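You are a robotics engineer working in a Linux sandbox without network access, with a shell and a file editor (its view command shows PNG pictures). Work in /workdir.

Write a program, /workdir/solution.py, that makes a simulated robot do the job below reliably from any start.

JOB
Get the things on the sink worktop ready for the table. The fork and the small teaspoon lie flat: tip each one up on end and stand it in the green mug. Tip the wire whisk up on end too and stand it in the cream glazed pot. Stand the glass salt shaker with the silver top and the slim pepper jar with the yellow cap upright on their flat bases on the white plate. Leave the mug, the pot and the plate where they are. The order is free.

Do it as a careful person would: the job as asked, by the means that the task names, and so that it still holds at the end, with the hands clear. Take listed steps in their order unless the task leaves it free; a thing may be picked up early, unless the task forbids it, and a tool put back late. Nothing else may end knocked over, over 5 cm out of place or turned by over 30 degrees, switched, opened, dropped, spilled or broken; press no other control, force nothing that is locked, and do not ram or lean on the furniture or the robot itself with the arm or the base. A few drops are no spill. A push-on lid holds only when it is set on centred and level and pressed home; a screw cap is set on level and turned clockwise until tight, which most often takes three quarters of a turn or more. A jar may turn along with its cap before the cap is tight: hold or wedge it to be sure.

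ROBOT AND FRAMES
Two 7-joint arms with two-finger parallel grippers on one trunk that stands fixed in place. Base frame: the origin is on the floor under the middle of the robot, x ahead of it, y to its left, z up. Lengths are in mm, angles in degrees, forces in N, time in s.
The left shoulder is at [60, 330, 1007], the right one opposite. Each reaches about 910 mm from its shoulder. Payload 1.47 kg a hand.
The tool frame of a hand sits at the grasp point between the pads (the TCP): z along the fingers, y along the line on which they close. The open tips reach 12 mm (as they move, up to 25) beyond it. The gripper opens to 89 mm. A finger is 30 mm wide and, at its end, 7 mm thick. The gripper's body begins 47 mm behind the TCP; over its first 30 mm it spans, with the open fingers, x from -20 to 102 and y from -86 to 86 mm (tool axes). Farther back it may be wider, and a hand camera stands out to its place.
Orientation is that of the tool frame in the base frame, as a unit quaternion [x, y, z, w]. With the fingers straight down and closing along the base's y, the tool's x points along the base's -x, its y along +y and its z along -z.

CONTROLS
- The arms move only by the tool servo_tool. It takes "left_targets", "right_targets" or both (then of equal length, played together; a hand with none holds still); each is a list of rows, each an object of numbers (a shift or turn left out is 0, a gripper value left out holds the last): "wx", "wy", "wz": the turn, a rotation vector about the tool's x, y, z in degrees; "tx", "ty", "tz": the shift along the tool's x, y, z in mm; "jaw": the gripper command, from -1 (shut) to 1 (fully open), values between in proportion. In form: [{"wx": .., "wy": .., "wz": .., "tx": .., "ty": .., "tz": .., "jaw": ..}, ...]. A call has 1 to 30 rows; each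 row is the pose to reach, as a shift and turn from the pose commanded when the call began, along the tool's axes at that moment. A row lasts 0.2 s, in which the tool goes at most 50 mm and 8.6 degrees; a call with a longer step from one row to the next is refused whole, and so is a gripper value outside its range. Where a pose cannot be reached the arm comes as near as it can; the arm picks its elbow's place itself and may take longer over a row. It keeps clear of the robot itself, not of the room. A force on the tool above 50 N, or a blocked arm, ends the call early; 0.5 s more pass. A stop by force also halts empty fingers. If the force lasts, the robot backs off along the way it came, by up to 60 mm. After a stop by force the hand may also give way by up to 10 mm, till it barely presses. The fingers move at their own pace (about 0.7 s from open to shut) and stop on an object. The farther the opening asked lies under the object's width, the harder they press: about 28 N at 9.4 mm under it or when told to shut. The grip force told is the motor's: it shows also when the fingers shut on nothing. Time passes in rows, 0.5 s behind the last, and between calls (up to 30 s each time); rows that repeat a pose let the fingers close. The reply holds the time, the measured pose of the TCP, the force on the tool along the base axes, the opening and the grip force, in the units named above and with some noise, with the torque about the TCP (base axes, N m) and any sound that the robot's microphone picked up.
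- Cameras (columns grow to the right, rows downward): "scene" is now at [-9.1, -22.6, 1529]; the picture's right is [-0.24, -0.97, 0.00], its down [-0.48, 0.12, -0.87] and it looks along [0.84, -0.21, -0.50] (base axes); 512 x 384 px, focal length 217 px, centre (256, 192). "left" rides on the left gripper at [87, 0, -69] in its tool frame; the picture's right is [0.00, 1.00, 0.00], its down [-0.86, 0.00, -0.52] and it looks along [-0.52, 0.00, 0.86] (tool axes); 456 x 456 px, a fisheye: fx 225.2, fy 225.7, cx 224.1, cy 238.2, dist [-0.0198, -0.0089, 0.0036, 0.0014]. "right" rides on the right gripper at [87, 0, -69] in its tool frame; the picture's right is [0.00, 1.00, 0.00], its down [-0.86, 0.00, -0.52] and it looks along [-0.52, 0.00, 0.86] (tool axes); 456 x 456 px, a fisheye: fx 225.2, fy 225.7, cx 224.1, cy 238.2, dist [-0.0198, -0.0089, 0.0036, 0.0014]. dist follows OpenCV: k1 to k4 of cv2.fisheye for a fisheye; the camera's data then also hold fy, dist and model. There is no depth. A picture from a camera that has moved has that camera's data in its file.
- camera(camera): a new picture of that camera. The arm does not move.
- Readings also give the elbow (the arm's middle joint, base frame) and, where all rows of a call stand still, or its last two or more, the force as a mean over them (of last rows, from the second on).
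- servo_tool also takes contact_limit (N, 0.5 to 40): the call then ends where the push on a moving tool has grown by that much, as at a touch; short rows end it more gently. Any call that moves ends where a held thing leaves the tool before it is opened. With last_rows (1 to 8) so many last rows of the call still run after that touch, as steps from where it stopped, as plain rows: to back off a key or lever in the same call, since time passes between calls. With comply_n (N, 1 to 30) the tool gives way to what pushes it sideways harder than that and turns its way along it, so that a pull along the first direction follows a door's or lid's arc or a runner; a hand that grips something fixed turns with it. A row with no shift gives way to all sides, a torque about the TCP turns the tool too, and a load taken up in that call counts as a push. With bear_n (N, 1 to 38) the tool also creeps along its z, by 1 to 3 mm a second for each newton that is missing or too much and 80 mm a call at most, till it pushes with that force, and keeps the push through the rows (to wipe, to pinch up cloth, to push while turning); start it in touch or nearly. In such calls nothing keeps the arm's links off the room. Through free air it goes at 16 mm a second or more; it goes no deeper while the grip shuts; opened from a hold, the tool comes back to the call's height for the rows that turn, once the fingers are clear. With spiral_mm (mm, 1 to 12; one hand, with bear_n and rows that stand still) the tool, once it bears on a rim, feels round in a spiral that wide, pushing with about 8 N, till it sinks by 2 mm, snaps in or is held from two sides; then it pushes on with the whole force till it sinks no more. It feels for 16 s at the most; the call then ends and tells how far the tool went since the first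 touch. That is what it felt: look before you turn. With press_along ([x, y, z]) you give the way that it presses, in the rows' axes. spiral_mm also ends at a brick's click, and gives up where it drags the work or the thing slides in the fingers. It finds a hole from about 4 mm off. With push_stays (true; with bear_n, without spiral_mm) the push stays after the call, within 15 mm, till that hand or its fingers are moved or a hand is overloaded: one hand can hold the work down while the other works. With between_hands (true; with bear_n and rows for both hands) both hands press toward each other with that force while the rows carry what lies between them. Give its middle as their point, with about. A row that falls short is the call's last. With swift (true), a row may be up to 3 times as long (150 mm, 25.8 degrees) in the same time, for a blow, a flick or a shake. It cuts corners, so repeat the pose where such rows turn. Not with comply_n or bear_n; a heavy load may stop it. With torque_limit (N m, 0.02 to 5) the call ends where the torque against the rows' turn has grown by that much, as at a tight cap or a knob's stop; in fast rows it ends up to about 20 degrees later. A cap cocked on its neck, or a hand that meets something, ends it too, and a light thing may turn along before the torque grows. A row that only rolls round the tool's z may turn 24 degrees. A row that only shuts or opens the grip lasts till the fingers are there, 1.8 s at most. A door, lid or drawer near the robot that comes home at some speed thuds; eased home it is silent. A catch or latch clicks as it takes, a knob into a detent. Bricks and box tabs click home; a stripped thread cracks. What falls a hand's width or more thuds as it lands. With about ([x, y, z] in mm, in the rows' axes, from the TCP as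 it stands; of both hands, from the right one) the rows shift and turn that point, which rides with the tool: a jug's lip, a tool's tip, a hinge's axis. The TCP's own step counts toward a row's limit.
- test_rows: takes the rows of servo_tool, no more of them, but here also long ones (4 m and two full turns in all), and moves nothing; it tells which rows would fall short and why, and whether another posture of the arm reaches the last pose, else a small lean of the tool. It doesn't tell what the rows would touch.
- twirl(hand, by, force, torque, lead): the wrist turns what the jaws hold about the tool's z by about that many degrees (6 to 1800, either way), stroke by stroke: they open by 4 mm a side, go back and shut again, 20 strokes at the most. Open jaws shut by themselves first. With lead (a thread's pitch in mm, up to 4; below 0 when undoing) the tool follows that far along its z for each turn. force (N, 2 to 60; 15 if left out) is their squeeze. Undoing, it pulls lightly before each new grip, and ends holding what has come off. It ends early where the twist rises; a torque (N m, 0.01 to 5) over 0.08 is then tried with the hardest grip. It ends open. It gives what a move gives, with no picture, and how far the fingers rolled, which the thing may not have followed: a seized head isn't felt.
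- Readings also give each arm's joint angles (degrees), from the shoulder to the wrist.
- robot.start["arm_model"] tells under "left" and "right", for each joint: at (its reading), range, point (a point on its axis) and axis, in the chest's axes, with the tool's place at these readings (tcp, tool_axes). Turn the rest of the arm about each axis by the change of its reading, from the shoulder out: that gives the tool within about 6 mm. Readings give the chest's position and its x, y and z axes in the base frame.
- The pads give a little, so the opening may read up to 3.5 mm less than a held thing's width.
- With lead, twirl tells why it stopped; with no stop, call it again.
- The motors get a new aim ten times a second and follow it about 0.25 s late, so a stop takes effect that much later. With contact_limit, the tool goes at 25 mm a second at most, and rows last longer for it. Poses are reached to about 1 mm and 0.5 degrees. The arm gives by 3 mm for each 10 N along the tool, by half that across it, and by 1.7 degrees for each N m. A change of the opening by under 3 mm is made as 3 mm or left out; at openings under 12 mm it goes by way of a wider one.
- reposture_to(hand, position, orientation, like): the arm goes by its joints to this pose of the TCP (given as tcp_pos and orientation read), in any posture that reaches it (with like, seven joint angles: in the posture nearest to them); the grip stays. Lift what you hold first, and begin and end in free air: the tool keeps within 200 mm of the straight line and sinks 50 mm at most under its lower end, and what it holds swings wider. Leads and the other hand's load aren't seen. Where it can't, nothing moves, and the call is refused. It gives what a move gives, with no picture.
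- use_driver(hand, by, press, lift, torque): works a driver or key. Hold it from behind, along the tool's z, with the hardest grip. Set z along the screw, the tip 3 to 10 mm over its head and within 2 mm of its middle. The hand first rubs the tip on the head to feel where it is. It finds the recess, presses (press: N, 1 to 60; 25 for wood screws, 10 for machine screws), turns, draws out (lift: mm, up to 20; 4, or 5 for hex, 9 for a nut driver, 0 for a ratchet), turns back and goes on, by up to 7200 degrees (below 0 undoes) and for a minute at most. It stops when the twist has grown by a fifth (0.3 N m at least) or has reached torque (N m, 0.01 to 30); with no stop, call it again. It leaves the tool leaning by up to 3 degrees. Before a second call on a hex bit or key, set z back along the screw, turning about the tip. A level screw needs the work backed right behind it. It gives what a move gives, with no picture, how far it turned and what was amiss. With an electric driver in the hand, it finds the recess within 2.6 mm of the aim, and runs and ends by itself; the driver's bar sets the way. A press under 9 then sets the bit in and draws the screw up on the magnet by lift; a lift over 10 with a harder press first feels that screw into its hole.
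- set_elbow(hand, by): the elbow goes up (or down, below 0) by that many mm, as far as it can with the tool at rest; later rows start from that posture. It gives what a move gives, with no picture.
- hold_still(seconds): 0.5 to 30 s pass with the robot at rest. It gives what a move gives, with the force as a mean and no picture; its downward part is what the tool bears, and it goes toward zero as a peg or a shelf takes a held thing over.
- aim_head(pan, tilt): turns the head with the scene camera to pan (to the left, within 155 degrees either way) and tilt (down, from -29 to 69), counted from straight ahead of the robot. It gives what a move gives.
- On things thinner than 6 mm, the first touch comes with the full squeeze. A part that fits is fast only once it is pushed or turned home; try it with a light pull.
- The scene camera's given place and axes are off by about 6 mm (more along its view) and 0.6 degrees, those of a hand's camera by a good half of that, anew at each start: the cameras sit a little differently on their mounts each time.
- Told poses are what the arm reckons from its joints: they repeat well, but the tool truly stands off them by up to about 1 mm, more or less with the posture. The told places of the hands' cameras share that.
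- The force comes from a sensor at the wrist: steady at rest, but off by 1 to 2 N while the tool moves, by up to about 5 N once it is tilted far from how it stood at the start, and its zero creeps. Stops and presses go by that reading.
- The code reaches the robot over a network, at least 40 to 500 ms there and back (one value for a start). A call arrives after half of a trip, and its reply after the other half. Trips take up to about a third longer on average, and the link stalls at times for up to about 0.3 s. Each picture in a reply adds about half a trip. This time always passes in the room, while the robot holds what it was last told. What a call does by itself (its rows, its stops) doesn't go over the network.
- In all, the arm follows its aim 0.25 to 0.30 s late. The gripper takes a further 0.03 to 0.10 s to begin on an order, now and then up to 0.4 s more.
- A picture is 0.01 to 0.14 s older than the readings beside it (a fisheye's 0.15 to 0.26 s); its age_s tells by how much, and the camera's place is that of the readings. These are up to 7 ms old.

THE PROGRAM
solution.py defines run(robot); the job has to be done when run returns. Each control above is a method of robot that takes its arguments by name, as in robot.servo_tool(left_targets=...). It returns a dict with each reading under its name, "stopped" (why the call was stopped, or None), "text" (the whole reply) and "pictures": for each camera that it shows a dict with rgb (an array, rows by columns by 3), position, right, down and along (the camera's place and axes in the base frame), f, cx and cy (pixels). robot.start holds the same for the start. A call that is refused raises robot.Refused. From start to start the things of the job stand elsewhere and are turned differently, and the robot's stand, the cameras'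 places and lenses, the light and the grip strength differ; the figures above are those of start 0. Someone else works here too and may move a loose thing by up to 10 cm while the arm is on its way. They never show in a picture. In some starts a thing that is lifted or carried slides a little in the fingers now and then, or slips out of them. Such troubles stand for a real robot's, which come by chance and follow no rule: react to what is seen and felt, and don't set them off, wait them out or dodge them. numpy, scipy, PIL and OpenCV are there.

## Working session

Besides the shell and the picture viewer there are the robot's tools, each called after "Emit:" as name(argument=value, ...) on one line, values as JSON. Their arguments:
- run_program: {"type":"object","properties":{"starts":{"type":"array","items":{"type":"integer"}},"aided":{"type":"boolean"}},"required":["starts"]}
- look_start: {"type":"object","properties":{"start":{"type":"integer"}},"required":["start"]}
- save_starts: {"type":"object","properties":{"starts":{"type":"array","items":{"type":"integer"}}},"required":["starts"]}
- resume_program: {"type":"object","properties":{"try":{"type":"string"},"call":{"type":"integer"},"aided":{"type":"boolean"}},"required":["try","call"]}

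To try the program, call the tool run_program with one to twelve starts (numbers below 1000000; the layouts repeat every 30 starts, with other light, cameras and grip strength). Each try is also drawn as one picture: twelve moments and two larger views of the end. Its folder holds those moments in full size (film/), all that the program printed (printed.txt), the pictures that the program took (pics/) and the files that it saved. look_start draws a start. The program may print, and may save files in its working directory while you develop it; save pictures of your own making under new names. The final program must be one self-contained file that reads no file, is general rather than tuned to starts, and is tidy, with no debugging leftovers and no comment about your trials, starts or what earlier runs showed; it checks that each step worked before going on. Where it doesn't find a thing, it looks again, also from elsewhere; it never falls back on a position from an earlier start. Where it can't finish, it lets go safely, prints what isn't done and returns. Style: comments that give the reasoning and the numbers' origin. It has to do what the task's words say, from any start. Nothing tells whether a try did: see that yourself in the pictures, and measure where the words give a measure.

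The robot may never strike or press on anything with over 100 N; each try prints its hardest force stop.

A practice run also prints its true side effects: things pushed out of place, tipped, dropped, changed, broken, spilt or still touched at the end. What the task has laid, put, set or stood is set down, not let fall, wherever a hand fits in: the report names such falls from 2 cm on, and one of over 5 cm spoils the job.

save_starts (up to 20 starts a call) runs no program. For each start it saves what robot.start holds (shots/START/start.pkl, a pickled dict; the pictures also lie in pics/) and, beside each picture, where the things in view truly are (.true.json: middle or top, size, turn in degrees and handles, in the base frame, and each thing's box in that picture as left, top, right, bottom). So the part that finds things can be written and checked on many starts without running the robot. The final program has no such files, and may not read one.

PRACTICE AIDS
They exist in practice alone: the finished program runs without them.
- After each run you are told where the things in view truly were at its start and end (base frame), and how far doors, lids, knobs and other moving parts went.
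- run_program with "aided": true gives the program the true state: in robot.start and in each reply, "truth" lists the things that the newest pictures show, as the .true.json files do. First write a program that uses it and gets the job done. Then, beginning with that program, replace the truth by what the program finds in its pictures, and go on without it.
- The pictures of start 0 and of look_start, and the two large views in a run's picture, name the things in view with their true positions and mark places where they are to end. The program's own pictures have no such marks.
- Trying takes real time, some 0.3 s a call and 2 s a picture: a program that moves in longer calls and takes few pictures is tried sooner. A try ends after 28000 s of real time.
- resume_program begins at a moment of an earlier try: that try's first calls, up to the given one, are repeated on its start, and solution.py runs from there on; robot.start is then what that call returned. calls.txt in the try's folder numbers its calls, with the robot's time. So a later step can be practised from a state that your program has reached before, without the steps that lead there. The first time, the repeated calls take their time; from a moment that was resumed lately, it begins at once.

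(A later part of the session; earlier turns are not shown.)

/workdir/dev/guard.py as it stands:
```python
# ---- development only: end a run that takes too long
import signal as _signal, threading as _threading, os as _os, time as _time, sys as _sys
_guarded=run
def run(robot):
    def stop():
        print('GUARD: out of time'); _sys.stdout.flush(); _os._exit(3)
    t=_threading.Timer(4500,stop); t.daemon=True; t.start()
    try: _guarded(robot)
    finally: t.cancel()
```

```bash
cd /workdir/dev; cat build.py logger.py per.py truthscene.py sh2.py
```

```text
import sys,lib
src=lib.source(sys.argv[1])
for f in sys.argv[2:]+(['guard.py'] if sys.argv[2:] else []): src+=open('/workdir/dev/'+f).read()
open('/workdir/solution.py','w').write(src)
compile(src,'solution.py','exec')
import os,runpy,dis,builtins,types
os.chdir('/tmp'); out=sys.stdout; g=runpy.run_path('/workdir/solution.py'); sys.stdout=out
def names(c):
    for i in dis.get_instructions(c):
        if i.opname=='LOAD_GLOBAL': yield i.argval
    for k in c.co_consts:
        if isinstance(k,types.CodeType): yield from names(k)
print('undefined:',{n for n in names(compile(src,'s','exec')) if n not in g and not hasattr(builtins,n)})
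# ---- development only: log pictures and decisions beside the truth
import pickle, time, sys
np.set_printoptions(precision=1, suppress=True, linewidth=200)
LOG=[]; TAG=['']; TRUTH={}; RIG=[None]
_view=Rig.view
_stdout=sys.stdout; _file=open('full.txt','w')
class _Tee:
    def write(self,s): _file.write(s); _file.flush()
    def flush(self): pass
sys.stdout=_Tee()
def _camera(self,camera):
    r=self.robot.camera(camera=camera); p=dict(r['pictures'][camera]); p['truth']=r.get('truth') or []
    p['joints']={h:self.joints(h) for h in HANDS}; p['widths']={h:self.width(h) for h in HANDS}; p['tools']={h:self.tool(h) for h in HANDS}; p['camera']=camera; p['tag']=TAG[0]; p['clock']=self.now['clock']
    for t in p['truth']:
        if t['name'] in NAMES: TRUTH[NAMES[t['name']]]=t
    LOG.append(p); return p
def _logged_view(self,camera,picture=None):
    RIG[0]=self
    if picture is None:
        self.rest(); picture=_camera(self,camera)
        print('  [%d] %s %s t=%.0f'%(len(LOG)-1,camera,TAG[0],self.now['clock']))
    return _view(self,camera,picture)
Rig.view=_logged_view
FITS=[]
_Fit=Fit; _seek=seek
class Fit(_Fit):
    def __init__(self,*a): super().__init__(*a); FITS.append(self)
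def seek(*a):
    n=len(FITS); f=_seek(*a); del FITS[n:]; FITS.append(f); f.sought=True; return f
def _err(thing,frame):
    t=TRUTH.get(thing)
    if t is None or frame is None: return ''
    v=values_of(thing,frame); tr=true_place(t); tv=tr if thing in VESSELS else values_of(thing,tr)
    if len(v)!=len(tv): return 'WRONG POSE true tilt %s'%t['tilt']
    e=v-tv
    if len(e)==3: e[2]=np.degrees((e[2]+np.pi)%(2*np.pi)-np.pi)
    return 'err %s%s'%(e.round(),' BAD' if np.abs(e).max()>10 else '')
_update=update
def update(scene,thing,views,margin=0.03):
    del FITS[:]; c=scene.sightings[thing]; _update(scene,thing,views,margin)
    print('     *%-11s %d->%d'%(thing.name,c,scene.sightings[thing]),' '.join('%s %.2f/%.1f'%('seek' if hasattr(f,'sought') else 'stay',f.quality,f.seen) for f in FITS),_err(thing,scene.frame_of(thing)))
_observe=observe
def observe(scene,view,wanted,margin=0.03):
    was=dict(scene.sightings); _observe(scene,view,wanted,margin)
    for k in BY_SIZE:
        if k is not wanted and scene.sightings[k]<was[k]: print('      DOUBT',k.name,_err(k,scene.frame_of(k)))
_moved=has_moved
def has_moved(scene,vessel,views):
    del FITS[:]; r=_moved(scene,vessel,views); print('      moved',vessel.name,r,' '.join('%.2f %.2f/%.1f'%(f.total,f.quality,f.seen) for f in FITS),(FITS[-1].values-scene.vessels[vessel]).round(),_err(vessel,scene.frame_of(vessel))); return r
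_pot=pot_is_filled
def pot_is_filled(xy,view):
    r=_pot(xy,view); t=TRUTH.get(WHISK); print('      filled',r,t and (t['centre']-np.r_[xy,TOP]).round()); return r
_seek_inside=seek_inside
def seek_inside(scene,item,views,known):
    fr,q=_seek_inside(scene,item,views,known); t=TRUTH.get(item); c=carried(fr,OUTLINES[item].middle[None])[0]
    print('      inside',item.name,'%.2f'%q,t and ('err',(c-t['centre']).round(),'true rel',(t['centre']-np.r_[scene.vessels[item.vessel],TOP]).round(),'tilt',t['tilt']))
    return fr,q
def spy(item,plan,tag):
    rig=RIG[0]; tool=rig.tool(plan.hand); planned=carried(np.linalg.inv(plan.grip),np.array([[0,0,item.profile[:,2].max()/(1 if item.round else 2)]]))[0]
    if not TRUTH: return print('  ~',tag,'w',rig.width(plan.hand))
    TAG[0]=tag+' '+item.name; TRUTH.pop(item,None); _camera(rig,plan.hand); t=TRUTH.get(item)
    print('  ~ [%d]'%(len(LOG)-1),tag,'w',rig.width(plan.hand),t and ('in-hand off',(tool[:3,:3].T@(t['centre']-tool[:3,3])-planned).round(1),'tilt',t['tilt'],t['foot_top_z']))
def wrap(cls,name,before=None,after=None):
    old=getattr(cls,name)
    def new(self,*a,**k):
        if before: before(self,*a)
        r=old(self,*a,**k)
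        if after: after(self,r,*a)
        return r
    setattr(cls,name,new)
def tag(s): TAG[0]=s
wrap(Scout,'withdraw',None,lambda s,r,h,*a:print('  withdrawn gap %.0f'%s.scene.body(h,s.rig.width(h)).gaps(s.rig.joints(h)).min()))
wrap(Scout,'survey',lambda s:tag('survey'))
wrap(Scout,'confirm',lambda s,t:tag('close '+t.name),lambda s,r,t:tag('sweep '+t.name))
wrap(Job,'is_there',lambda s,v:tag('watch '+(v.name if v else '')))
wrap(Scout,'look_inside',lambda s,t:tag('check '+t.name))
wrap(Job,'aim',lambda s,i,p:(tag('hover '+i.name),print('==',i.name,p.hand,'RELAY' if p.vessel is None else '','try',s.tries[i],'at',s.scene.items[i][:3,3],'to',p.put.frame[:3,3],'up',(p.put.frame[:3,:3]@i.up)*100,'tool z',p.take.tool[:3,2]*100,p.put.tool[:3,2]*100)))
wrap(Job,'take',lambda s,i,h,t:tag('before '+i.name))
wrap(Job,'carry',lambda s,i,p,w:print('  shut',s.rig.width(p.hand),'t',s.rig.now['clock']),lambda s,r,i,p,w:(print('  carried',len(r[0]),'rows, raised',r[1],'t',s.rig.now['clock']),spy(i,p,'above')))
wrap(Job,'lower',None,lambda s,r,i,p,x:print('  lowered',r,(s.rig.tool(p.hand)-p.put.tool)[:3,3].round(1),'w',s.rig.width(p.hand)))
_swing=Rig.swing
def _logged_swing(self,hand,goal,splits=2):
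    q=self.joints(hand)
    if splits<2: print('  SWING split',splits)
    try: return _swing(self,hand,goal,splits)
    except Setback:
        print('  SWING',hand,'from',np.degrees(q),'to',np.degrees(goal),'got',np.degrees(self.joints(hand))); raise
Rig.swing=_logged_swing
_note=Rig._note
def _noted(self,reply):
    r=_note(self,reply)
    if r and 'as much as was asked' not in r: print('  STOP',r[:150])
    return r
Rig._note=_noted
_run=run
def run(robot):
    t=time.time()
    try:
        _run(robot)
        print('END clock',RIG[0].now['clock'],'real %.0f'%(time.time()-t),'cpu %.0f'%time.process_time())
    finally:
        for p in LOG: p['rgb']=np.asarray(p['rgb'],'u1')
        sys.stdout=_stdout
        print(''.join(l[:110].rstrip()+'\n' for l in open('full.txt') if l[0] not in ' =' or 'STOP' in l)[-900:])
        pickle.dump((dict(robot.start),LOG),open('log.pkl','wb'))
import lib,pickle,glob,re,time,sys
from show import sheet
exec(lib.source('79')); exec(open('/workdir/dev/truthscene.py').read())
RUNS=sorted(glob.glob('/workdir/runs/*/log.pkl'))
def tool0(st,h): return pose(st[h+'_tcp_pos'],Rotation.from_quat(st[h+'_orientation']).as_matrix())
def log(name):
    st,L=pickle.load(open([r for r in RUNS if re.search(name,r)][-1],'rb'))
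    st['mounts']=m={h:find_mount(st['pictures'][h],tool0(st,h)) for h in HANDS}
    for p in L: p['st']=st
    return st,L
class FakeRig(Rig):
    def __init__(s,st,p=None):
        s.now=dict(st); s.arms={h:Arm(st,h) for h in HANDS}; s.mounts=st['mounts']
        if p: s.joints=p['joints'].get; s.tool=p['tools'].get; s.width=p['widths'].get
def start_views(st): return [FakeRig(st).view(c,p) for c,p in st['pictures'].items()]
def view(p): return FakeRig(p['st'],p).view(p['camera'],p)
class S(Scene):
    def __init__(s,w): s.worktop=w; s.vessels={}; s.items={}; s.sightings=dict.fromkeys(BY_SIZE,0); s.placed=set()
np.set_printoptions(precision=2,suppress=True,linewidth=150)
def front(st):
    T={t['name']:t for t in st['truth']}
    pot=T['glazed plant pot']['centre']
    return ([455,-492] if pot[1]<150 else [452,-286]) if pot[1]>0 else None
def truth_of(ps,k):
    for p in ps[::-1]:
        for t in p['truth']:
            if NAMES.get(t['name']) is k: return t
def params(k,t):
    tr=true_place(t)
    if k in VESSELS: return tr,(lambda v:lying(v,0.)),np.array([1.,1])
    if k.stands: return foot_of(k,tr)[:2],(lambda v:standing(k,v,0.,t['foot_top_z'][0])),np.array([1.,1])
    return np.r_[tr[:2,3],np.arctan2(tr[1,0],tr[0,0])],(lambda v:lying(v[:,:2],v[:,2])),np.array([1,1,.012])
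def crop(v,outline,frame,size=300,mode='both',dots=True):
    pts,j=outline.rows(5); w,sh=outline.trace(pts,np.float32(frame[None]),np.float32(v.eye)); uv=v.project(w[0][sh[0]])
    c=(uv.min(0)+uv.max(0))/2; h=np.ptp(uv,axis=0).max()/2*1.15+8; k=size/2/h
    M=np.array([[k,0,size/2-k*c[0]],[0,k,size/2-k*c[1]]])
    a=cv2.warpAffine(np.clip(v.rgb,0,255).astype('u1'),M,(size,size),flags=cv2.INTER_CUBIC)
    b=cv2.warpAffine(np.dstack([(255-255*v.edges.max(-1)-30*~v.free).astype('u1')]*3),M,(size,size),flags=cv2.INTER_NEAREST)
    for q in (uv-c)*k+size/2:
        cv2.circle(b,tuple(q.round().astype(int).tolist()),1,(255,0,0),-1)
        if mode=='rgb': cv2.circle(a,tuple(q.round().astype(int).tolist()),1,(255,0,0),-1)
    return [a] if mode=='rgb' else [a,b]

def mean(v,k,fr,tol=2.,free=None):
    e,s,w=match(v,v.free if free is None else free,OUTLINES[k],fr,tol); return e/np.maximum(w,1),s/np.maximum(w,1),w
NAMES={'teaspoon':SPOON,'fork':FORK,'whisk':WHISK,'salt shaker':SALT,'spice jar':PEPPER,'enamel mug':MUG,'glazed plant pot':POT,'side plate':PLATE}
CORNER={0:([455,-492],0),3:([450,-285],0),6:([458,-288],0)}
def true_place(t):
    k=NAMES[t['name']]; c=np.array(t.get('centre',t.get('top')))[:2]; a=np.radians(t['yaw'])
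    if k is MUG: return c-15.5*heading(a)[:2]
    if k in VESSELS: return c
    if k.stands and t['tilt']<30: return standing(k,c,0.,t['foot_top_z'][0])
    return lying(c,a)
def true_worktop(front):
    return pose([*front,TOP],np.eye(3)) if front else pose([335,180,TOP],turn(EZ,-np.pi/2))
def true_scene(truth,front,arms):
    sc=Scene(true_worktop(front),arms)
    for t in truth:
        if t['name'] in NAMES:
            k=NAMES[t['name']]; (sc.vessels if k in VESSELS else sc.items)[k]=true_place(t)
    return sc
import pickle,glob,re,sys
from show import sheet
ims=[];lab=[]
for r in sorted(glob.glob('/workdir/runs/*/log.pkl')):
    if not re.search(sys.argv[1],r): continue
    st,L=pickle.load(open(r,'rb'))
    for i,p in enumerate(L):
        if re.search(sys.argv[2],'%d %s %s'%(i,p['camera'],p['tag'])): ims.append(p['rgb']); lab.append('%s %d %s %s'%(r.split('start')[-1][:-8],i,p['camera'][0],p['tag']))
c=int(sys.argv[3]) if len(sys.argv)>3 else 6
sheet(ims,'/workdir/pics/a.png',c,min(456,1920//c),lab); print(len(ims))
```

```bash
cd /workdir/dev; python3 build.py 99; wc ../solution.py
```

```text
undefined: set()
  1938  13206 101324 ../solution.py
```

Emit:
run_program(starts=[323,324])

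```text
start 323: the program ran to its end; ended at 425 s after 279 calls; force stops 0; side effects: none; picture: runs/024_start323/film.png
truly, at the start (base frame, mm): teaspoon middle [435.0, 114.0, 917.0], turned -24.0 degrees; enamel mug middle [862.0, 88.0, 950.0], turned 89.0 degrees; fork middle [681.0, 81.0, 921.0], turned 113.0 degrees; whisk middle [540.0, -103.0, 937.0], turned -180.0 degrees; glazed plant pot middle [867.0, -308.0, 1017.0], turned -157.0 degrees; spice jar middle [409.0, -333.0, 960.0], turned -55.0 degrees; side plate top [590.0, -293.0, 916.0], turned 90.0 degrees; salt shaker middle [396.0, -191.0, 954.0], turned 19.0 degrees; lid middle [409.0, -333.0, 1004.0], turned -55.0 degrees
truly, at the end (base frame, mm): enamel mug middle [862.0, 88.0, 950.0], turned 89.0 degrees; fork middle [889.0, 55.0, 987.0], turned 145.0 degrees; whisk middle [848.0, -297.0, 1042.0], turned -60.0 degrees; glazed plant pot middle [867.0, -308.0, 1017.0], turned -157.0 degrees; spice jar middle [561.0, -292.0, 966.0], turned -21.0 degrees; side plate top [590.0, -293.0, 916.0], turned 90.0 degrees; salt shaker middle [621.0, -293.0, 960.0], turned 19.0 degrees
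truly, parts that move: sink unit cupboard door turns from 0 (shut) to 94 (open) degrees: 0 at the start, 0 to 0 on the way, 0 at the end; tap spout turns from 0 (shut) to 60 (open) degrees: 0 at the start, 0 to 0 on the way, 0 at the end; tap lever turns from 0 (shut) to 40 (open) degrees: -0 at the start, -0 to -0 on the way, -0 at the end

start 324: the program ran to its end; ended at 427 s after 275 calls; force stops 0; side effects: none; picture: runs/024_start324/film.png
truly, at the start (base frame, mm): teaspoon middle [709.0, 105.0, 917.0], turned 13.0 degrees; enamel mug middle [810.0, 0.0, 950.0], turned 8.0 degrees; fork middle [512.0, 123.0, 921.0], turned 176.0 degrees; whisk middle [497.0, -41.0, 937.0], turned -170.0 degrees; glazed plant pot middle [776.0, -248.0, 1017.0], turned -10.0 degrees; spice jar middle [416.0, -405.0, 960.0], turned -40.0 degrees; side plate top [540.0, -258.0, 916.0], turned 90.0 degrees; salt shaker middle [370.0, -135.0, 954.0], turned -106.0 degrees; lid middle [416.0, -405.0, 1004.0], turned -40.0 degrees
truly, at the end (base frame, mm): enamel mug middle [811.0, 0.0, 950.0], turned 8.0 degrees; fork middle [828.0, -15.0, 988.0], turned 146.0 degrees; whisk middle [792.0, -243.0, 1043.0], turned -154.0 degrees; glazed plant pot middle [776.0, -248.0, 1017.0], turned -10.0 degrees; spice jar middle [510.0, -259.0, 966.0], turned -4.0 degrees; side plate top [540.0, -258.0, 916.0], turned 90.0 degrees; salt shaker middle [571.0, -258.0, 960.0], turned -126.0 degrees
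truly, parts that move: sink unit cupboard door turns from 0 (shut) to 94 (open) degrees: 0 at the start, 0 to 0 on the way, 0 at the end; tap spout turns from 0 (shut) to 60 (open) degrees: 0 at the start, 0 to 0 on the way, 0 at the end; tap lever turns from 0 (shut) to 40 (open) degrees: -0 at the start, -0 to -0 on the way, -0 at the end
```

View /workdir/runs/024_start323/film.png

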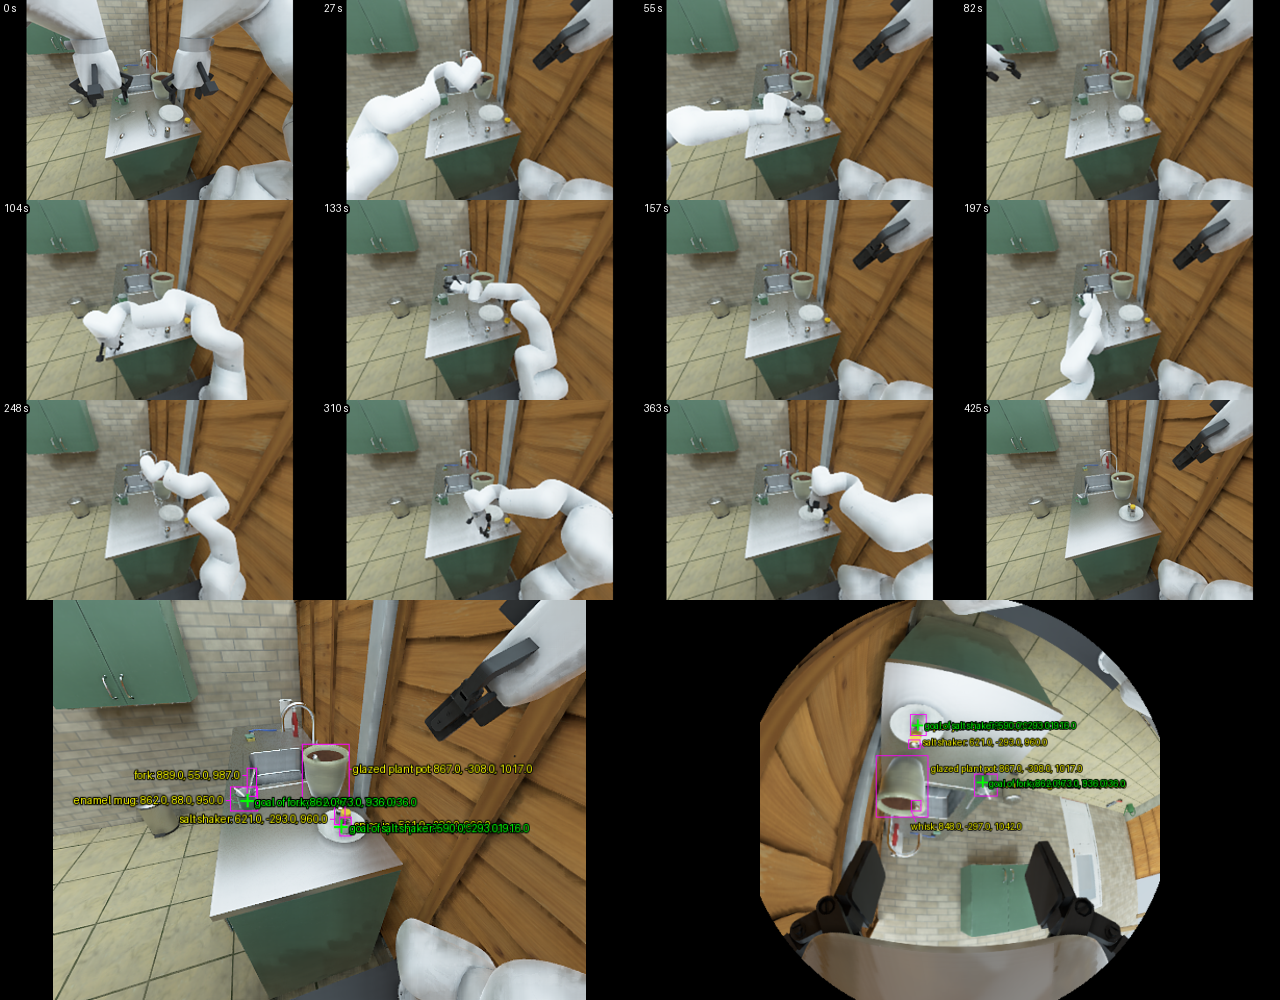

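```bash
cd /workdir; cp solution.py old/solution_fallback1.py; cat runs/024_start32*/printed.txt; cut -c1-170 runs/023_start311/full.txt | sed -n '1,400p' | grep -n '' | sed -n '30,175p'
```

```text
30:     *mug         1->2 stay 0.30/0.9 seek 0.31/0.9 err [-2.  1.]
31:== teaspoon left  try 1 at [601.3 144.  910. ] to [915.6  96.2 979.3] up [ 8.9 33.  94. ] tool z [   0.   -0. -100.] [ 95.9  23.4 -15.9]
32:  [13] left hover teaspoon t=93
33:     *teaspoon    2->3 stay 0.18/0.8 seek 0.19/0.8 err [ 0.  3. -1.]
34:  [14] left before teaspoon t=103
35:     *teaspoon    3->4 stay 0.19/0.6 seek 0.20/0.6 err [-0.  4.  0.]
36:  shut 8.7 t 105.1
37:  STOP stopped in row 11 (left hand): the held thing left the tool; the commanded pose is now the measured one
38:  carried 10 rows, raised None t 108.0
39:  ~ [15] above w 0.0 ('in-hand off', array([-7.8, 27.4, 49.6]), 'tilt', 176, [907.0, 929.0])
40:the teaspoon slipped out
41:  withdrawn gap 75
42:  [16] left close teaspoon t=115
43:     *teaspoon    0->0 seek 0.12/0.3 err [-42.   3. -47.] BAD
44:  [17] left close teaspoon t=120
45:     *teaspoon    0->1 seek 0.23/0.9 err [-4. -0. -3.]
46:  [18] left close teaspoon t=124
47:     *teaspoon    1->2 stay 0.41/1.0 seek 0.40/1.0 err [-2.  0. -2.]
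48:  [19] left close mug t=127
49:     *mug         1->2 stay 0.33/0.9 seek 0.34/1.0 err [-3. -0.]
50:== teaspoon left RELAY try 2 at [788.8  97.4 910. ] to [668.2  78.  910. ] up [-50.   86.6  -1.2] tool z [ 18.6 -71.9 -66.9] [ 37.2 -64.4 -66.9]
51:  [20] left hover teaspoon t=138
52:     *teaspoon    2->3 stay 0.40/0.9 seek 0.40/0.9 err [-2.  2. -1.]
53:  [21] left before teaspoon t=149
54:     *teaspoon    3->4 stay 0.36/0.8 seek 0.36/0.8 err [-2.  3. -0.]
55:  shut 6.5 t 151.0
56:  carried 10 rows, raised 0.0 t 153.6
57:  ~ [22] above w 6.5 ('in-hand off', array([2.8, 0.5, 0.8]), 'tilt', 176, [918.0, 941.0])
58:  lowered True [ 0.1 -1.  -0.4] w 6.5
59:  withdrawn gap 94
60:  [23] left close teaspoon t=168
61:     *teaspoon    0->1 seek 0.25/0.9 err [-22.  42. 177.] BAD
62:  [24] left close teaspoon t=173
63:     *teaspoon    1->1 stay 0.10/0.9 seek 0.16/1.0 err [ -3.  -8. -19.] BAD
64:  [25] left close teaspoon t=180
65:     *teaspoon    1->1 stay -0.11/0.8 seek 0.28/1.0 err [-6.  8.  5.]
66:  [26] right close teaspoon t=191
67:     *teaspoon    1->1 stay 0.24/1.0 seek 0.37/1.0 err [ 0. -2. -5.]
68:  [27] right close teaspoon t=196
69:     *teaspoon    1->2 stay 0.40/1.0 seek 0.40/1.0 err [-0.  1. -3.]
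70:  [28] left close mug t=206
71:     *mug         1->2 stay 0.27/0.9 seek 0.28/0.9 err [-4.  2.]
72:== fork left  try 1 at [536.4  36.2 910. ] to [ 928.7   90.  1009.7] up [24.2 24.2 94. ] tool z [-20.8  -0.1 -97.8] [ 92.2 -29.9 -24.6]
73:  [29] left hover fork t=215
74:     *fork        2->3 stay 0.33/1.0 seek 0.34/1.0 err [-2.  0. -0.]
75:  [30] left before fork t=226
76:     *fork        3->4 stay 0.33/1.0 seek 0.34/1.0 err [-2. -0. -0.]
77:  shut 9.5 t 228.2
78:  carried 21 rows, raised 0.0 t 233.0
79:  ~ [31] above w 9.5 ('in-hand off', array([ 1.6,  0.1, -0. ]), 'tilt', 87, [1009.0, 1203.0])
80:  [32] left watch mug t=234
81:  [33] right watch mug t=236
82:      moved mug False 0.05 0.05/0.4 0.06 0.06/0.4 [-11. -12.] err [-4.  2.]
83:  lowered True [-0.1  0.4 -0.3] w 9.5
84:  [34] left watch mug t=242
85:  [35] right watch mug t=243
86:      moved mug False 0.06 0.06/0.4 0.07 0.06/0.4 [-10. -10.] err [-4.  2.]
87:  withdrawn gap 89
88:  [36] left check fork t=254
89:  [37] left check fork t=257
90:     *mug         2->3 stay 0.29/0.9 seek 0.30/0.9 err [-3.  1.]
91:      inside fork 0.24 ('err', array([-1., -1., -2.]), 'true rel', array([31., 15., 77.]), 'tilt', 53)
92:  [38] left close pot t=261
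93:     *pot         1->1 stay -0.16/1.0 seek 0.24/1.0 err [-0.  1.]
94:  [39] left close pot t=269
95:     *pot         1->2 stay 0.28/1.0 seek 0.28/1.0 err [0. 1.]
96:== whisk right  try 1 at [540.8 -28.3 910. ] to [ 836.6  -98.6 1063.3] up [-33.   -8.9  94. ] tool z [ 20.8   0.1 -97.8] [ 79.2 -28.6  54. ]
97:  [40] right hover whisk t=285
98:     *whisk       2->3 stay 0.24/0.9 seek 0.25/0.9 err [-1.  2.  0.]
99:  [41] right before whisk t=294
100:     *whisk       3->4 stay 0.25/0.6 seek 0.24/0.6 err [-2.  1.  1.]
101:  shut 20.9 t 296.2
102:  carried 31 rows, raised 0.0 t 303.5
103:  ~ [42] above w 20.9 ('in-hand off', array([-0.7,  0.2,  4.4]), 'tilt', 112, [1143.0, 1436.0])
104:  [43] left watch pot t=305
105:  [44] right watch pot t=306
106:      moved pot False 0.25 0.25/1.0 0.25 0.25/1.0 [ 2. -1.] err [0. 1.]
107:  lowered True [ 0.9  0.  -0. ] w 20.9
108:  [45] left watch pot t=318
109:  [46] right watch pot t=319
110:      moved pot False 0.19 0.16/0.6 0.19 0.16/0.6 [5. 1.] err [0. 1.]
111:  withdrawn gap 32
112:  [47] right check whisk t=334
113:  [48] right check whisk t=341
114:     *pot         2->3 stay 0.33/1.0 seek 0.34/1.0 err [2. 1.]
115:      filled True [-27.  -4. 126.]
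116:      filled True [-27.  -4. 126.]
117:  [49] right close plate t=345
118:     *plate       1->2 stay 0.28/1.0 seek 0.29/1.0 err [0. 1.]
119:== salt shaker right  try 1 at [419.6  93.8 954.9] to [ 587.1 -184.4  960.9] up [  0.  -0. 100.] tool z [  -0.    0. -100.] [  -0.    0. -100.]
120:  [50] right hover salt shaker t=354
121:     *salt shaker 2->3 stay 0.31/0.9 seek 0.31/0.9 err [1. 1.]
122:  [51] right before salt shaker t=360
123:     *salt shaker 3->4 stay 0.26/0.9 seek 0.26/0.9 err [1. 0.]
124:  [52] right before salt shaker t=364
125:     *salt shaker 4->5 stay 0.24/0.8 seek 0.25/0.8 err [0. 0.]
126:  [53] right before salt shaker t=367
127:     *salt shaker 5->6 stay 0.29/0.9 seek 0.29/0.9 err [0. 0.]
128:  shut 37.6 t 368.8
129:  carried 16 rows, raised 24.36530802692471 t 378.1
130:  ~ [54] above w 35.0 ('in-hand off', array([-21.9,   0.1,   8.9]), 'tilt', 0, [968.0, 1057.0])
131:  [55] left watch plate t=379
132:  [56] right watch plate t=381
133:      moved plate False 0.58 0.31/0.9 0.58 0.32/0.9 [ 1. -1.] err [0. 1.]
134:  lowered True [0.6 0.9 8.5] w 35.0
135:  [57] left watch plate t=386
136:  [58] right watch plate t=388
137:      moved plate False 0.57 0.32/0.8 0.57 0.32/0.8 [-1. -1.] err [0. 1.]
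138:  withdrawn gap 38
139:  [59] right close salt shaker t=399
140:     *salt shaker 0->1 seek 0.32/1.0 err [1. 1.]
141:  [60] right close salt shaker t=403
142:     *salt shaker 1->2 stay 0.35/1.0 seek 0.35/1.0 err [-0.  1.]
143:  [61] right close plate t=407
144:     *plate       1->2 stay 0.42/1.0 seek 0.45/1.0 err [-1.  0.]
145:== pepper jar right  try 1 at [ 419.2 -390.7  961. ] to [ 549.5 -210.9  967. ] up [  0.  -0. 100.] tool z [ 17.1 -29.6 -94. ] [ 32.1 -11.7 -94. ]
146:  [62] right hover pepper jar t=416
147:     *pepper jar  2->3 stay 0.42/0.9 seek 0.42/0.9 err [-0.  1.]
148:  [63] right before pepper jar t=422
149:     *pepper jar  3->4 stay 0.33/1.0 seek 0.33/1.0 err [-0.  1.]
150:  [64] right before pepper jar t=425
151:     *pepper jar  4->5 stay 0.31/1.0 seek 0.31/1.0 err [-0.  1.]
152:  [65] right before pepper jar t=428
153:     *pepper jar  5->6 stay 0.36/1.0 seek 0.37/1.0 err [ 0. -0.]
154:  shut 42.9 t 430.4
155:  carried 11 rows, raised 0.0 t 437.2
156:  ~ [66] above w 42.6 ('in-hand off', array([-0.9, -0.1,  1.6]), 'tilt', 0, [952.0, 1052.0])
157:  [67] left watch plate t=438
158:  [68] right watch plate t=440
159:      moved plate False 0.64 0.41/0.9 0.64 0.41/0.9 [-1.  0.] err [-1.  0.]
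160:  lowered True [ 0.9 -0.1  0.8] w 42.6
161:  [69] left watch plate t=445
162:  [70] right watch plate t=447
163:      moved plate False 0.59 0.42/0.9 0.59 0.42/0.9 [ 0. -1.] err [-1.  0.]
164:  withdrawn gap 34
165:  [71] right close pepper jar t=457
166:     *pepper jar  0->1 seek 0.32/0.9 err [-1. -1.]
167:  [72] right close pepper jar t=461
168:     *pepper jar  1->2 stay 0.39/0.9 seek 0.38/0.9 err [-1.  0.]
169:  [73] right close salt shaker t=466
170:     *salt shaker 1->2 stay 0.30/0.9 seek 0.30/0.9 err [-0.  0.]
171:  [74] right close mug t=473
172:     *mug         1->2 stay 0.30/1.0 seek 0.30/1.0 err [-3.  1.]
173:== teaspoon left RELAY try 3 at [669.8  75.5 910. ] to [668.2  78.  910. ] up [  0.  100.   -1.2] tool z [ 26.8 -52.3 -80.9] [ -0.  -58.8 -80.9]
174:  [75] left hover teaspoon t=493
175:     *teaspoon    2->3 stay 0.13/1.0 seek 0.17/1.0 err [-6. 12.  0.] BAD
```

```bash
cd /workdir; cut -c1-170 runs/023_start311/full.txt | sed -n '173,300p'
```

```text
== teaspoon left RELAY try 3 at [669.8  75.5 910. ] to [668.2  78.  910. ] up [  0.  100.   -1.2] tool z [ 26.8 -52.3 -80.9] [ -0.  -58.8 -80.9]
  [75] left hover teaspoon t=493
     *teaspoon    2->3 stay 0.13/1.0 seek 0.17/1.0 err [-6. 12.  0.] BAD
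  [76] left before teaspoon t=503
     *teaspoon    3->0 stay -0.14/1.0 seek 0.05/0.4 err [-6. 12.  0.] BAD
  withdrawn gap 92
the teaspoon is not where it was
  [77] left close teaspoon t=510
     *teaspoon    0->1 seek 0.16/1.0 err [14. -1. 27.] BAD
  [78] left close teaspoon t=518
     *teaspoon    1->1 stay -0.23/1.0 seek 0.18/1.0 err [ -5.   3. -16.] BAD
  [79] left close teaspoon t=525
     *teaspoon    1->1 stay 0.13/1.0 seek 0.23/1.0 err [-5.  8. -3.]
  [80] right close teaspoon t=536
     *teaspoon    1->2 stay 0.33/1.0 seek 0.34/1.0 err [-3.  4. -5.]
  [81] left close mug t=548
     *mug         1->2 stay 0.35/0.9 seek 0.35/0.9 err [-2.  1.]
== teaspoon left  try 4 at [666.6  78.9 910. ] to [884.8  51.3 980.9] up [-29.6 -17.1  94. ] tool z [   0.   -0. -100.] [ 49.6 -86.8   1.2]
  [82] left hover teaspoon t=560
     *teaspoon    2->3 stay 0.24/1.0 seek 0.29/1.0 err [-6.  9.  1.]
  [83] left before teaspoon t=571
     *teaspoon    3->1 stay 0.06/0.9 seek 0.19/0.8 err [  5. -14.  -3.] BAD
  withdrawn gap 70
the teaspoon is not where it was
  [84] left close teaspoon t=579
     *teaspoon    1->1 stay 0.09/1.0 seek 0.35/1.0 err [-1.  2.  2.]
  [85] left close teaspoon t=582
     *teaspoon    1->1 stay 0.08/1.0 seek 0.14/1.0 err [15. -2. 27.] BAD
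  [86] left close teaspoon t=589
     *teaspoon    1->1 stay -0.19/1.0 seek 0.24/1.0 err [-3.  6. -8.]
  [87] left close teaspoon t=597
     *teaspoon    1->2 stay 0.07/1.0 seek 0.24/1.0 err [-6. 10.  1.] BAD
  [88] left close mug t=604
     *mug         1->2 stay 0.22/0.8 seek 0.22/0.8 err [-2.  2.]
== teaspoon left RELAY try 5 at [663.9  85.4 910. ] to [613.2  77.8 910. ] up [  0.  100.   -1.2] tool z [ 30.1 -50.5 -80.9] [ -0.  -58.8 -80.9]
  [89] left hover teaspoon t=616
     *teaspoon    2->3 stay 0.09/1.0 seek 0.09/1.0 err [-6. 10.  1.] BAD
  [90] left before teaspoon t=627
     *teaspoon    3->0 stay -0.13/0.8 seek 0.07/0.5 err [-6. 10.  1.] BAD
  withdrawn gap 93
the teaspoon is not where it was
  [91] right close teaspoon t=643
     *teaspoon    0->1 seek 0.33/1.0 err [-4. -3. -2.]
  [92] left close teaspoon t=656
     *teaspoon    1->2 stay 0.47/1.0 seek 0.47/1.0 err [-2. -1. -0.]
  [93] left close mug t=660
     *mug         1->2 stay 0.25/0.7 seek 0.26/0.7 err [-3.  0.]
== teaspoon left RELAY try 6 at [667.7  74.3 910. ] to [723.2  78.2 910. ] up [-100.     0.    -1.2] tool z [ 10.3 -18.  -97.8] [ 20.8   0.  -97.8]
  [94] left hover teaspoon t=671
     *teaspoon    2->3 stay 0.42/1.0 seek 0.42/1.0 err [-2.  0.  0.]
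  [95] left before teaspoon t=682
     *teaspoon    3->4 stay 0.39/1.0 seek 0.39/1.0 err [-1. -0.  1.]
  shut 7.2 t 684.2
  carried 10 rows, raised 0.0 t 686.6
  ~ [96] above w 7.2 ('in-hand off', array([ 0.9,  0.6, -0.9]), 'tilt', 177, [920.0, 941.0])
  lowered True [-0.3  0.1 -0.2] w 7.2
  withdrawn gap 33
  [97] left close teaspoon t=700
     *teaspoon    0->1 seek 0.23/1.0 err [-5.  1. 19.] BAD
  [98] left close teaspoon t=708
     *teaspoon    1->1 stay -0.07/1.0 seek 0.21/1.0 err [-6.  1. -0.]
  [99] left close teaspoon t=716
     *teaspoon    1->2 stay 0.18/1.0 seek 0.18/1.0 err [-7.  2.  1.]
  [100] left close mug t=719
     *mug         1->2 stay 0.23/0.9 seek 0.23/0.9 err [-3.  1.]
== teaspoon left  try 7 at [716.6  80.1 910. ] to [893.6  41.3 980.9] up [-29.6 -17.1  94. ] tool z [ 13.9   0.3 -99. ] [ 53.4 -83.7 -11.9]
  [101] left hover teaspoon t=735
     *teaspoon    2->3 stay 0.21/1.0 seek 0.21/1.0 err [-7.  1.  1.]
  [102] left before teaspoon t=746
     *teaspoon    3->1 stay 0.02/1.0 seek 0.15/1.0 err [15. -0. -0.] BAD
  withdrawn gap 58
the teaspoon is not where it was
  [103] left close teaspoon t=753
     *teaspoon    1->1 stay 0.05/0.9 seek 0.18/1.0 err [  3.  -6. -19.] BAD
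  [104] left close teaspoon t=757
     *teaspoon    1->1 stay -0.08/1.0 seek 0.37/1.0 err [-2. -0.  2.]
  [105] left close teaspoon t=764
     *teaspoon    1->1 stay 0.10/1.0 seek 0.23/1.0 err [-5.  3. 21.] BAD
  [106] left close teaspoon t=771
     *teaspoon    1->0 stay -0.10/0.9 seek 0.10/0.9 err [-5.  3. 21.] BAD
  [107] left close teaspoon t=779
     *teaspoon    0->1 seek 0.19/1.0 err [ 6.  5. 14.] BAD
  [108] left sweep teaspoon t=783
     *teaspoon    1->1 stay -0.03/0.6 seek 0.04/0.5 err [ 6.  5. 14.] BAD
  [109] left close teaspoon t=788
     *teaspoon    1->1 stay -0.05/0.9 seek 0.27/0.9 err [-5.  1. -4.]
  [110] left close teaspoon t=793
     *teaspoon    1->1 stay 0.18/1.0 seek 0.24/1.0 err [-1.  2. 13.] BAD
  [111] left close teaspoon t=800
     *teaspoon    1->0 stay -0.11/0.8 seek 0.10/0.8 err [-1.  2. 13.] BAD
  [112] left close teaspoon t=804
     *teaspoon    0->1 seek 0.39/1.0 err [-3. -1.  2.]
  [113] left close teaspoon t=812
     *teaspoon    1->1 stay 0.04/1.0 seek 0.15/1.0 err [15. 13. 24.] BAD
  [114] left sweep teaspoon t=817
     *teaspoon    1->1 stay -0.15/0.9 seek 0.33/0.9 err [1. 1. 1.]
  [115] left close teaspoon t=822
     *teaspoon    1->1 stay 0.11/1.0 seek 0.22/1.0 err [-1.  2. 21.] BAD
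  [116] left close teaspoon t=829
     *teaspoon    1->1 stay -0.16/0.9 seek 0.23/1.0 err [-10.   0.  -4.] BAD
  [117] left close teaspoon t=832
     *teaspoon    1->1 stay 0.07/1.0 seek 0.18/1.0 err [  1.  -6. -19.] BAD
  [118] left close teaspoon t=842
     *teaspoon    1->1 stay -0.09/1.0 seek 0.22/1.0 err [-8.  3.  1.]
  [119] left close teaspoon t=847
     *teaspoon    1->2 stay 0.38/1.0 seek 0.39/1.0 err [-5.  2.  0.]
  [120] left close mug t=851
     *mug         1->2 stay 0.32/1.0 seek 0.31/1.0 err [-3.  0.]
== teaspoon left  try 8 at [719.   79.9 910. ] to [884.2  48.6 982.5] up [-34.2  -0.   94. ] tool z [ 13.9   0.1 -99. ] [ 50.9 -85.9   5. ]
  [121] left hover teaspoon t=864
     *teaspoon    2->3 stay 0.19/1.0 seek 0.19/1.0 err [-5.  1.  0.]
  [122] left before teaspoon t=875
     *teaspoon    3->3 stay 0.04/1.0 seek 0.12/1.0 err [-5.  1.  0.]
  shut 8.7 t 877.0
  carried 27 rows, raised 0.0 t 883.5
  ~ [123] above w 8.7 ('in-hand off', array([-1. ,  0.2,  3.5]), 'tilt', 79, [1011.0, 1152.0])
  [124] left watch mug t=885
  [125] right watch mug t=886
      moved mug False 0.04 0.04/0.2 0.05 0.05/0.2 [-12. -15.] err [-3.  0.]
  lowered True [ 0.1 -0.2  0.1] w 8.7
  [126] left watch mug t=892
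  [127] right watch mug t=894
      moved mug False 0.07 0.06/0.2 0.09 0.05/0.1 [-2. -4.] err [-3.  0.]
  withdrawn gap 39
  [128] left check fork t=905
  [129] left check fork t=911
     *mug         2->3 stay 0.24/1.0 seek 0.24/1.0 err [-3.  0.]
      inside fork 0.25 ('err', array([-4., -2., -4.]), 'true rel', array([31., 16., 77.]), 'tilt', 53)
```

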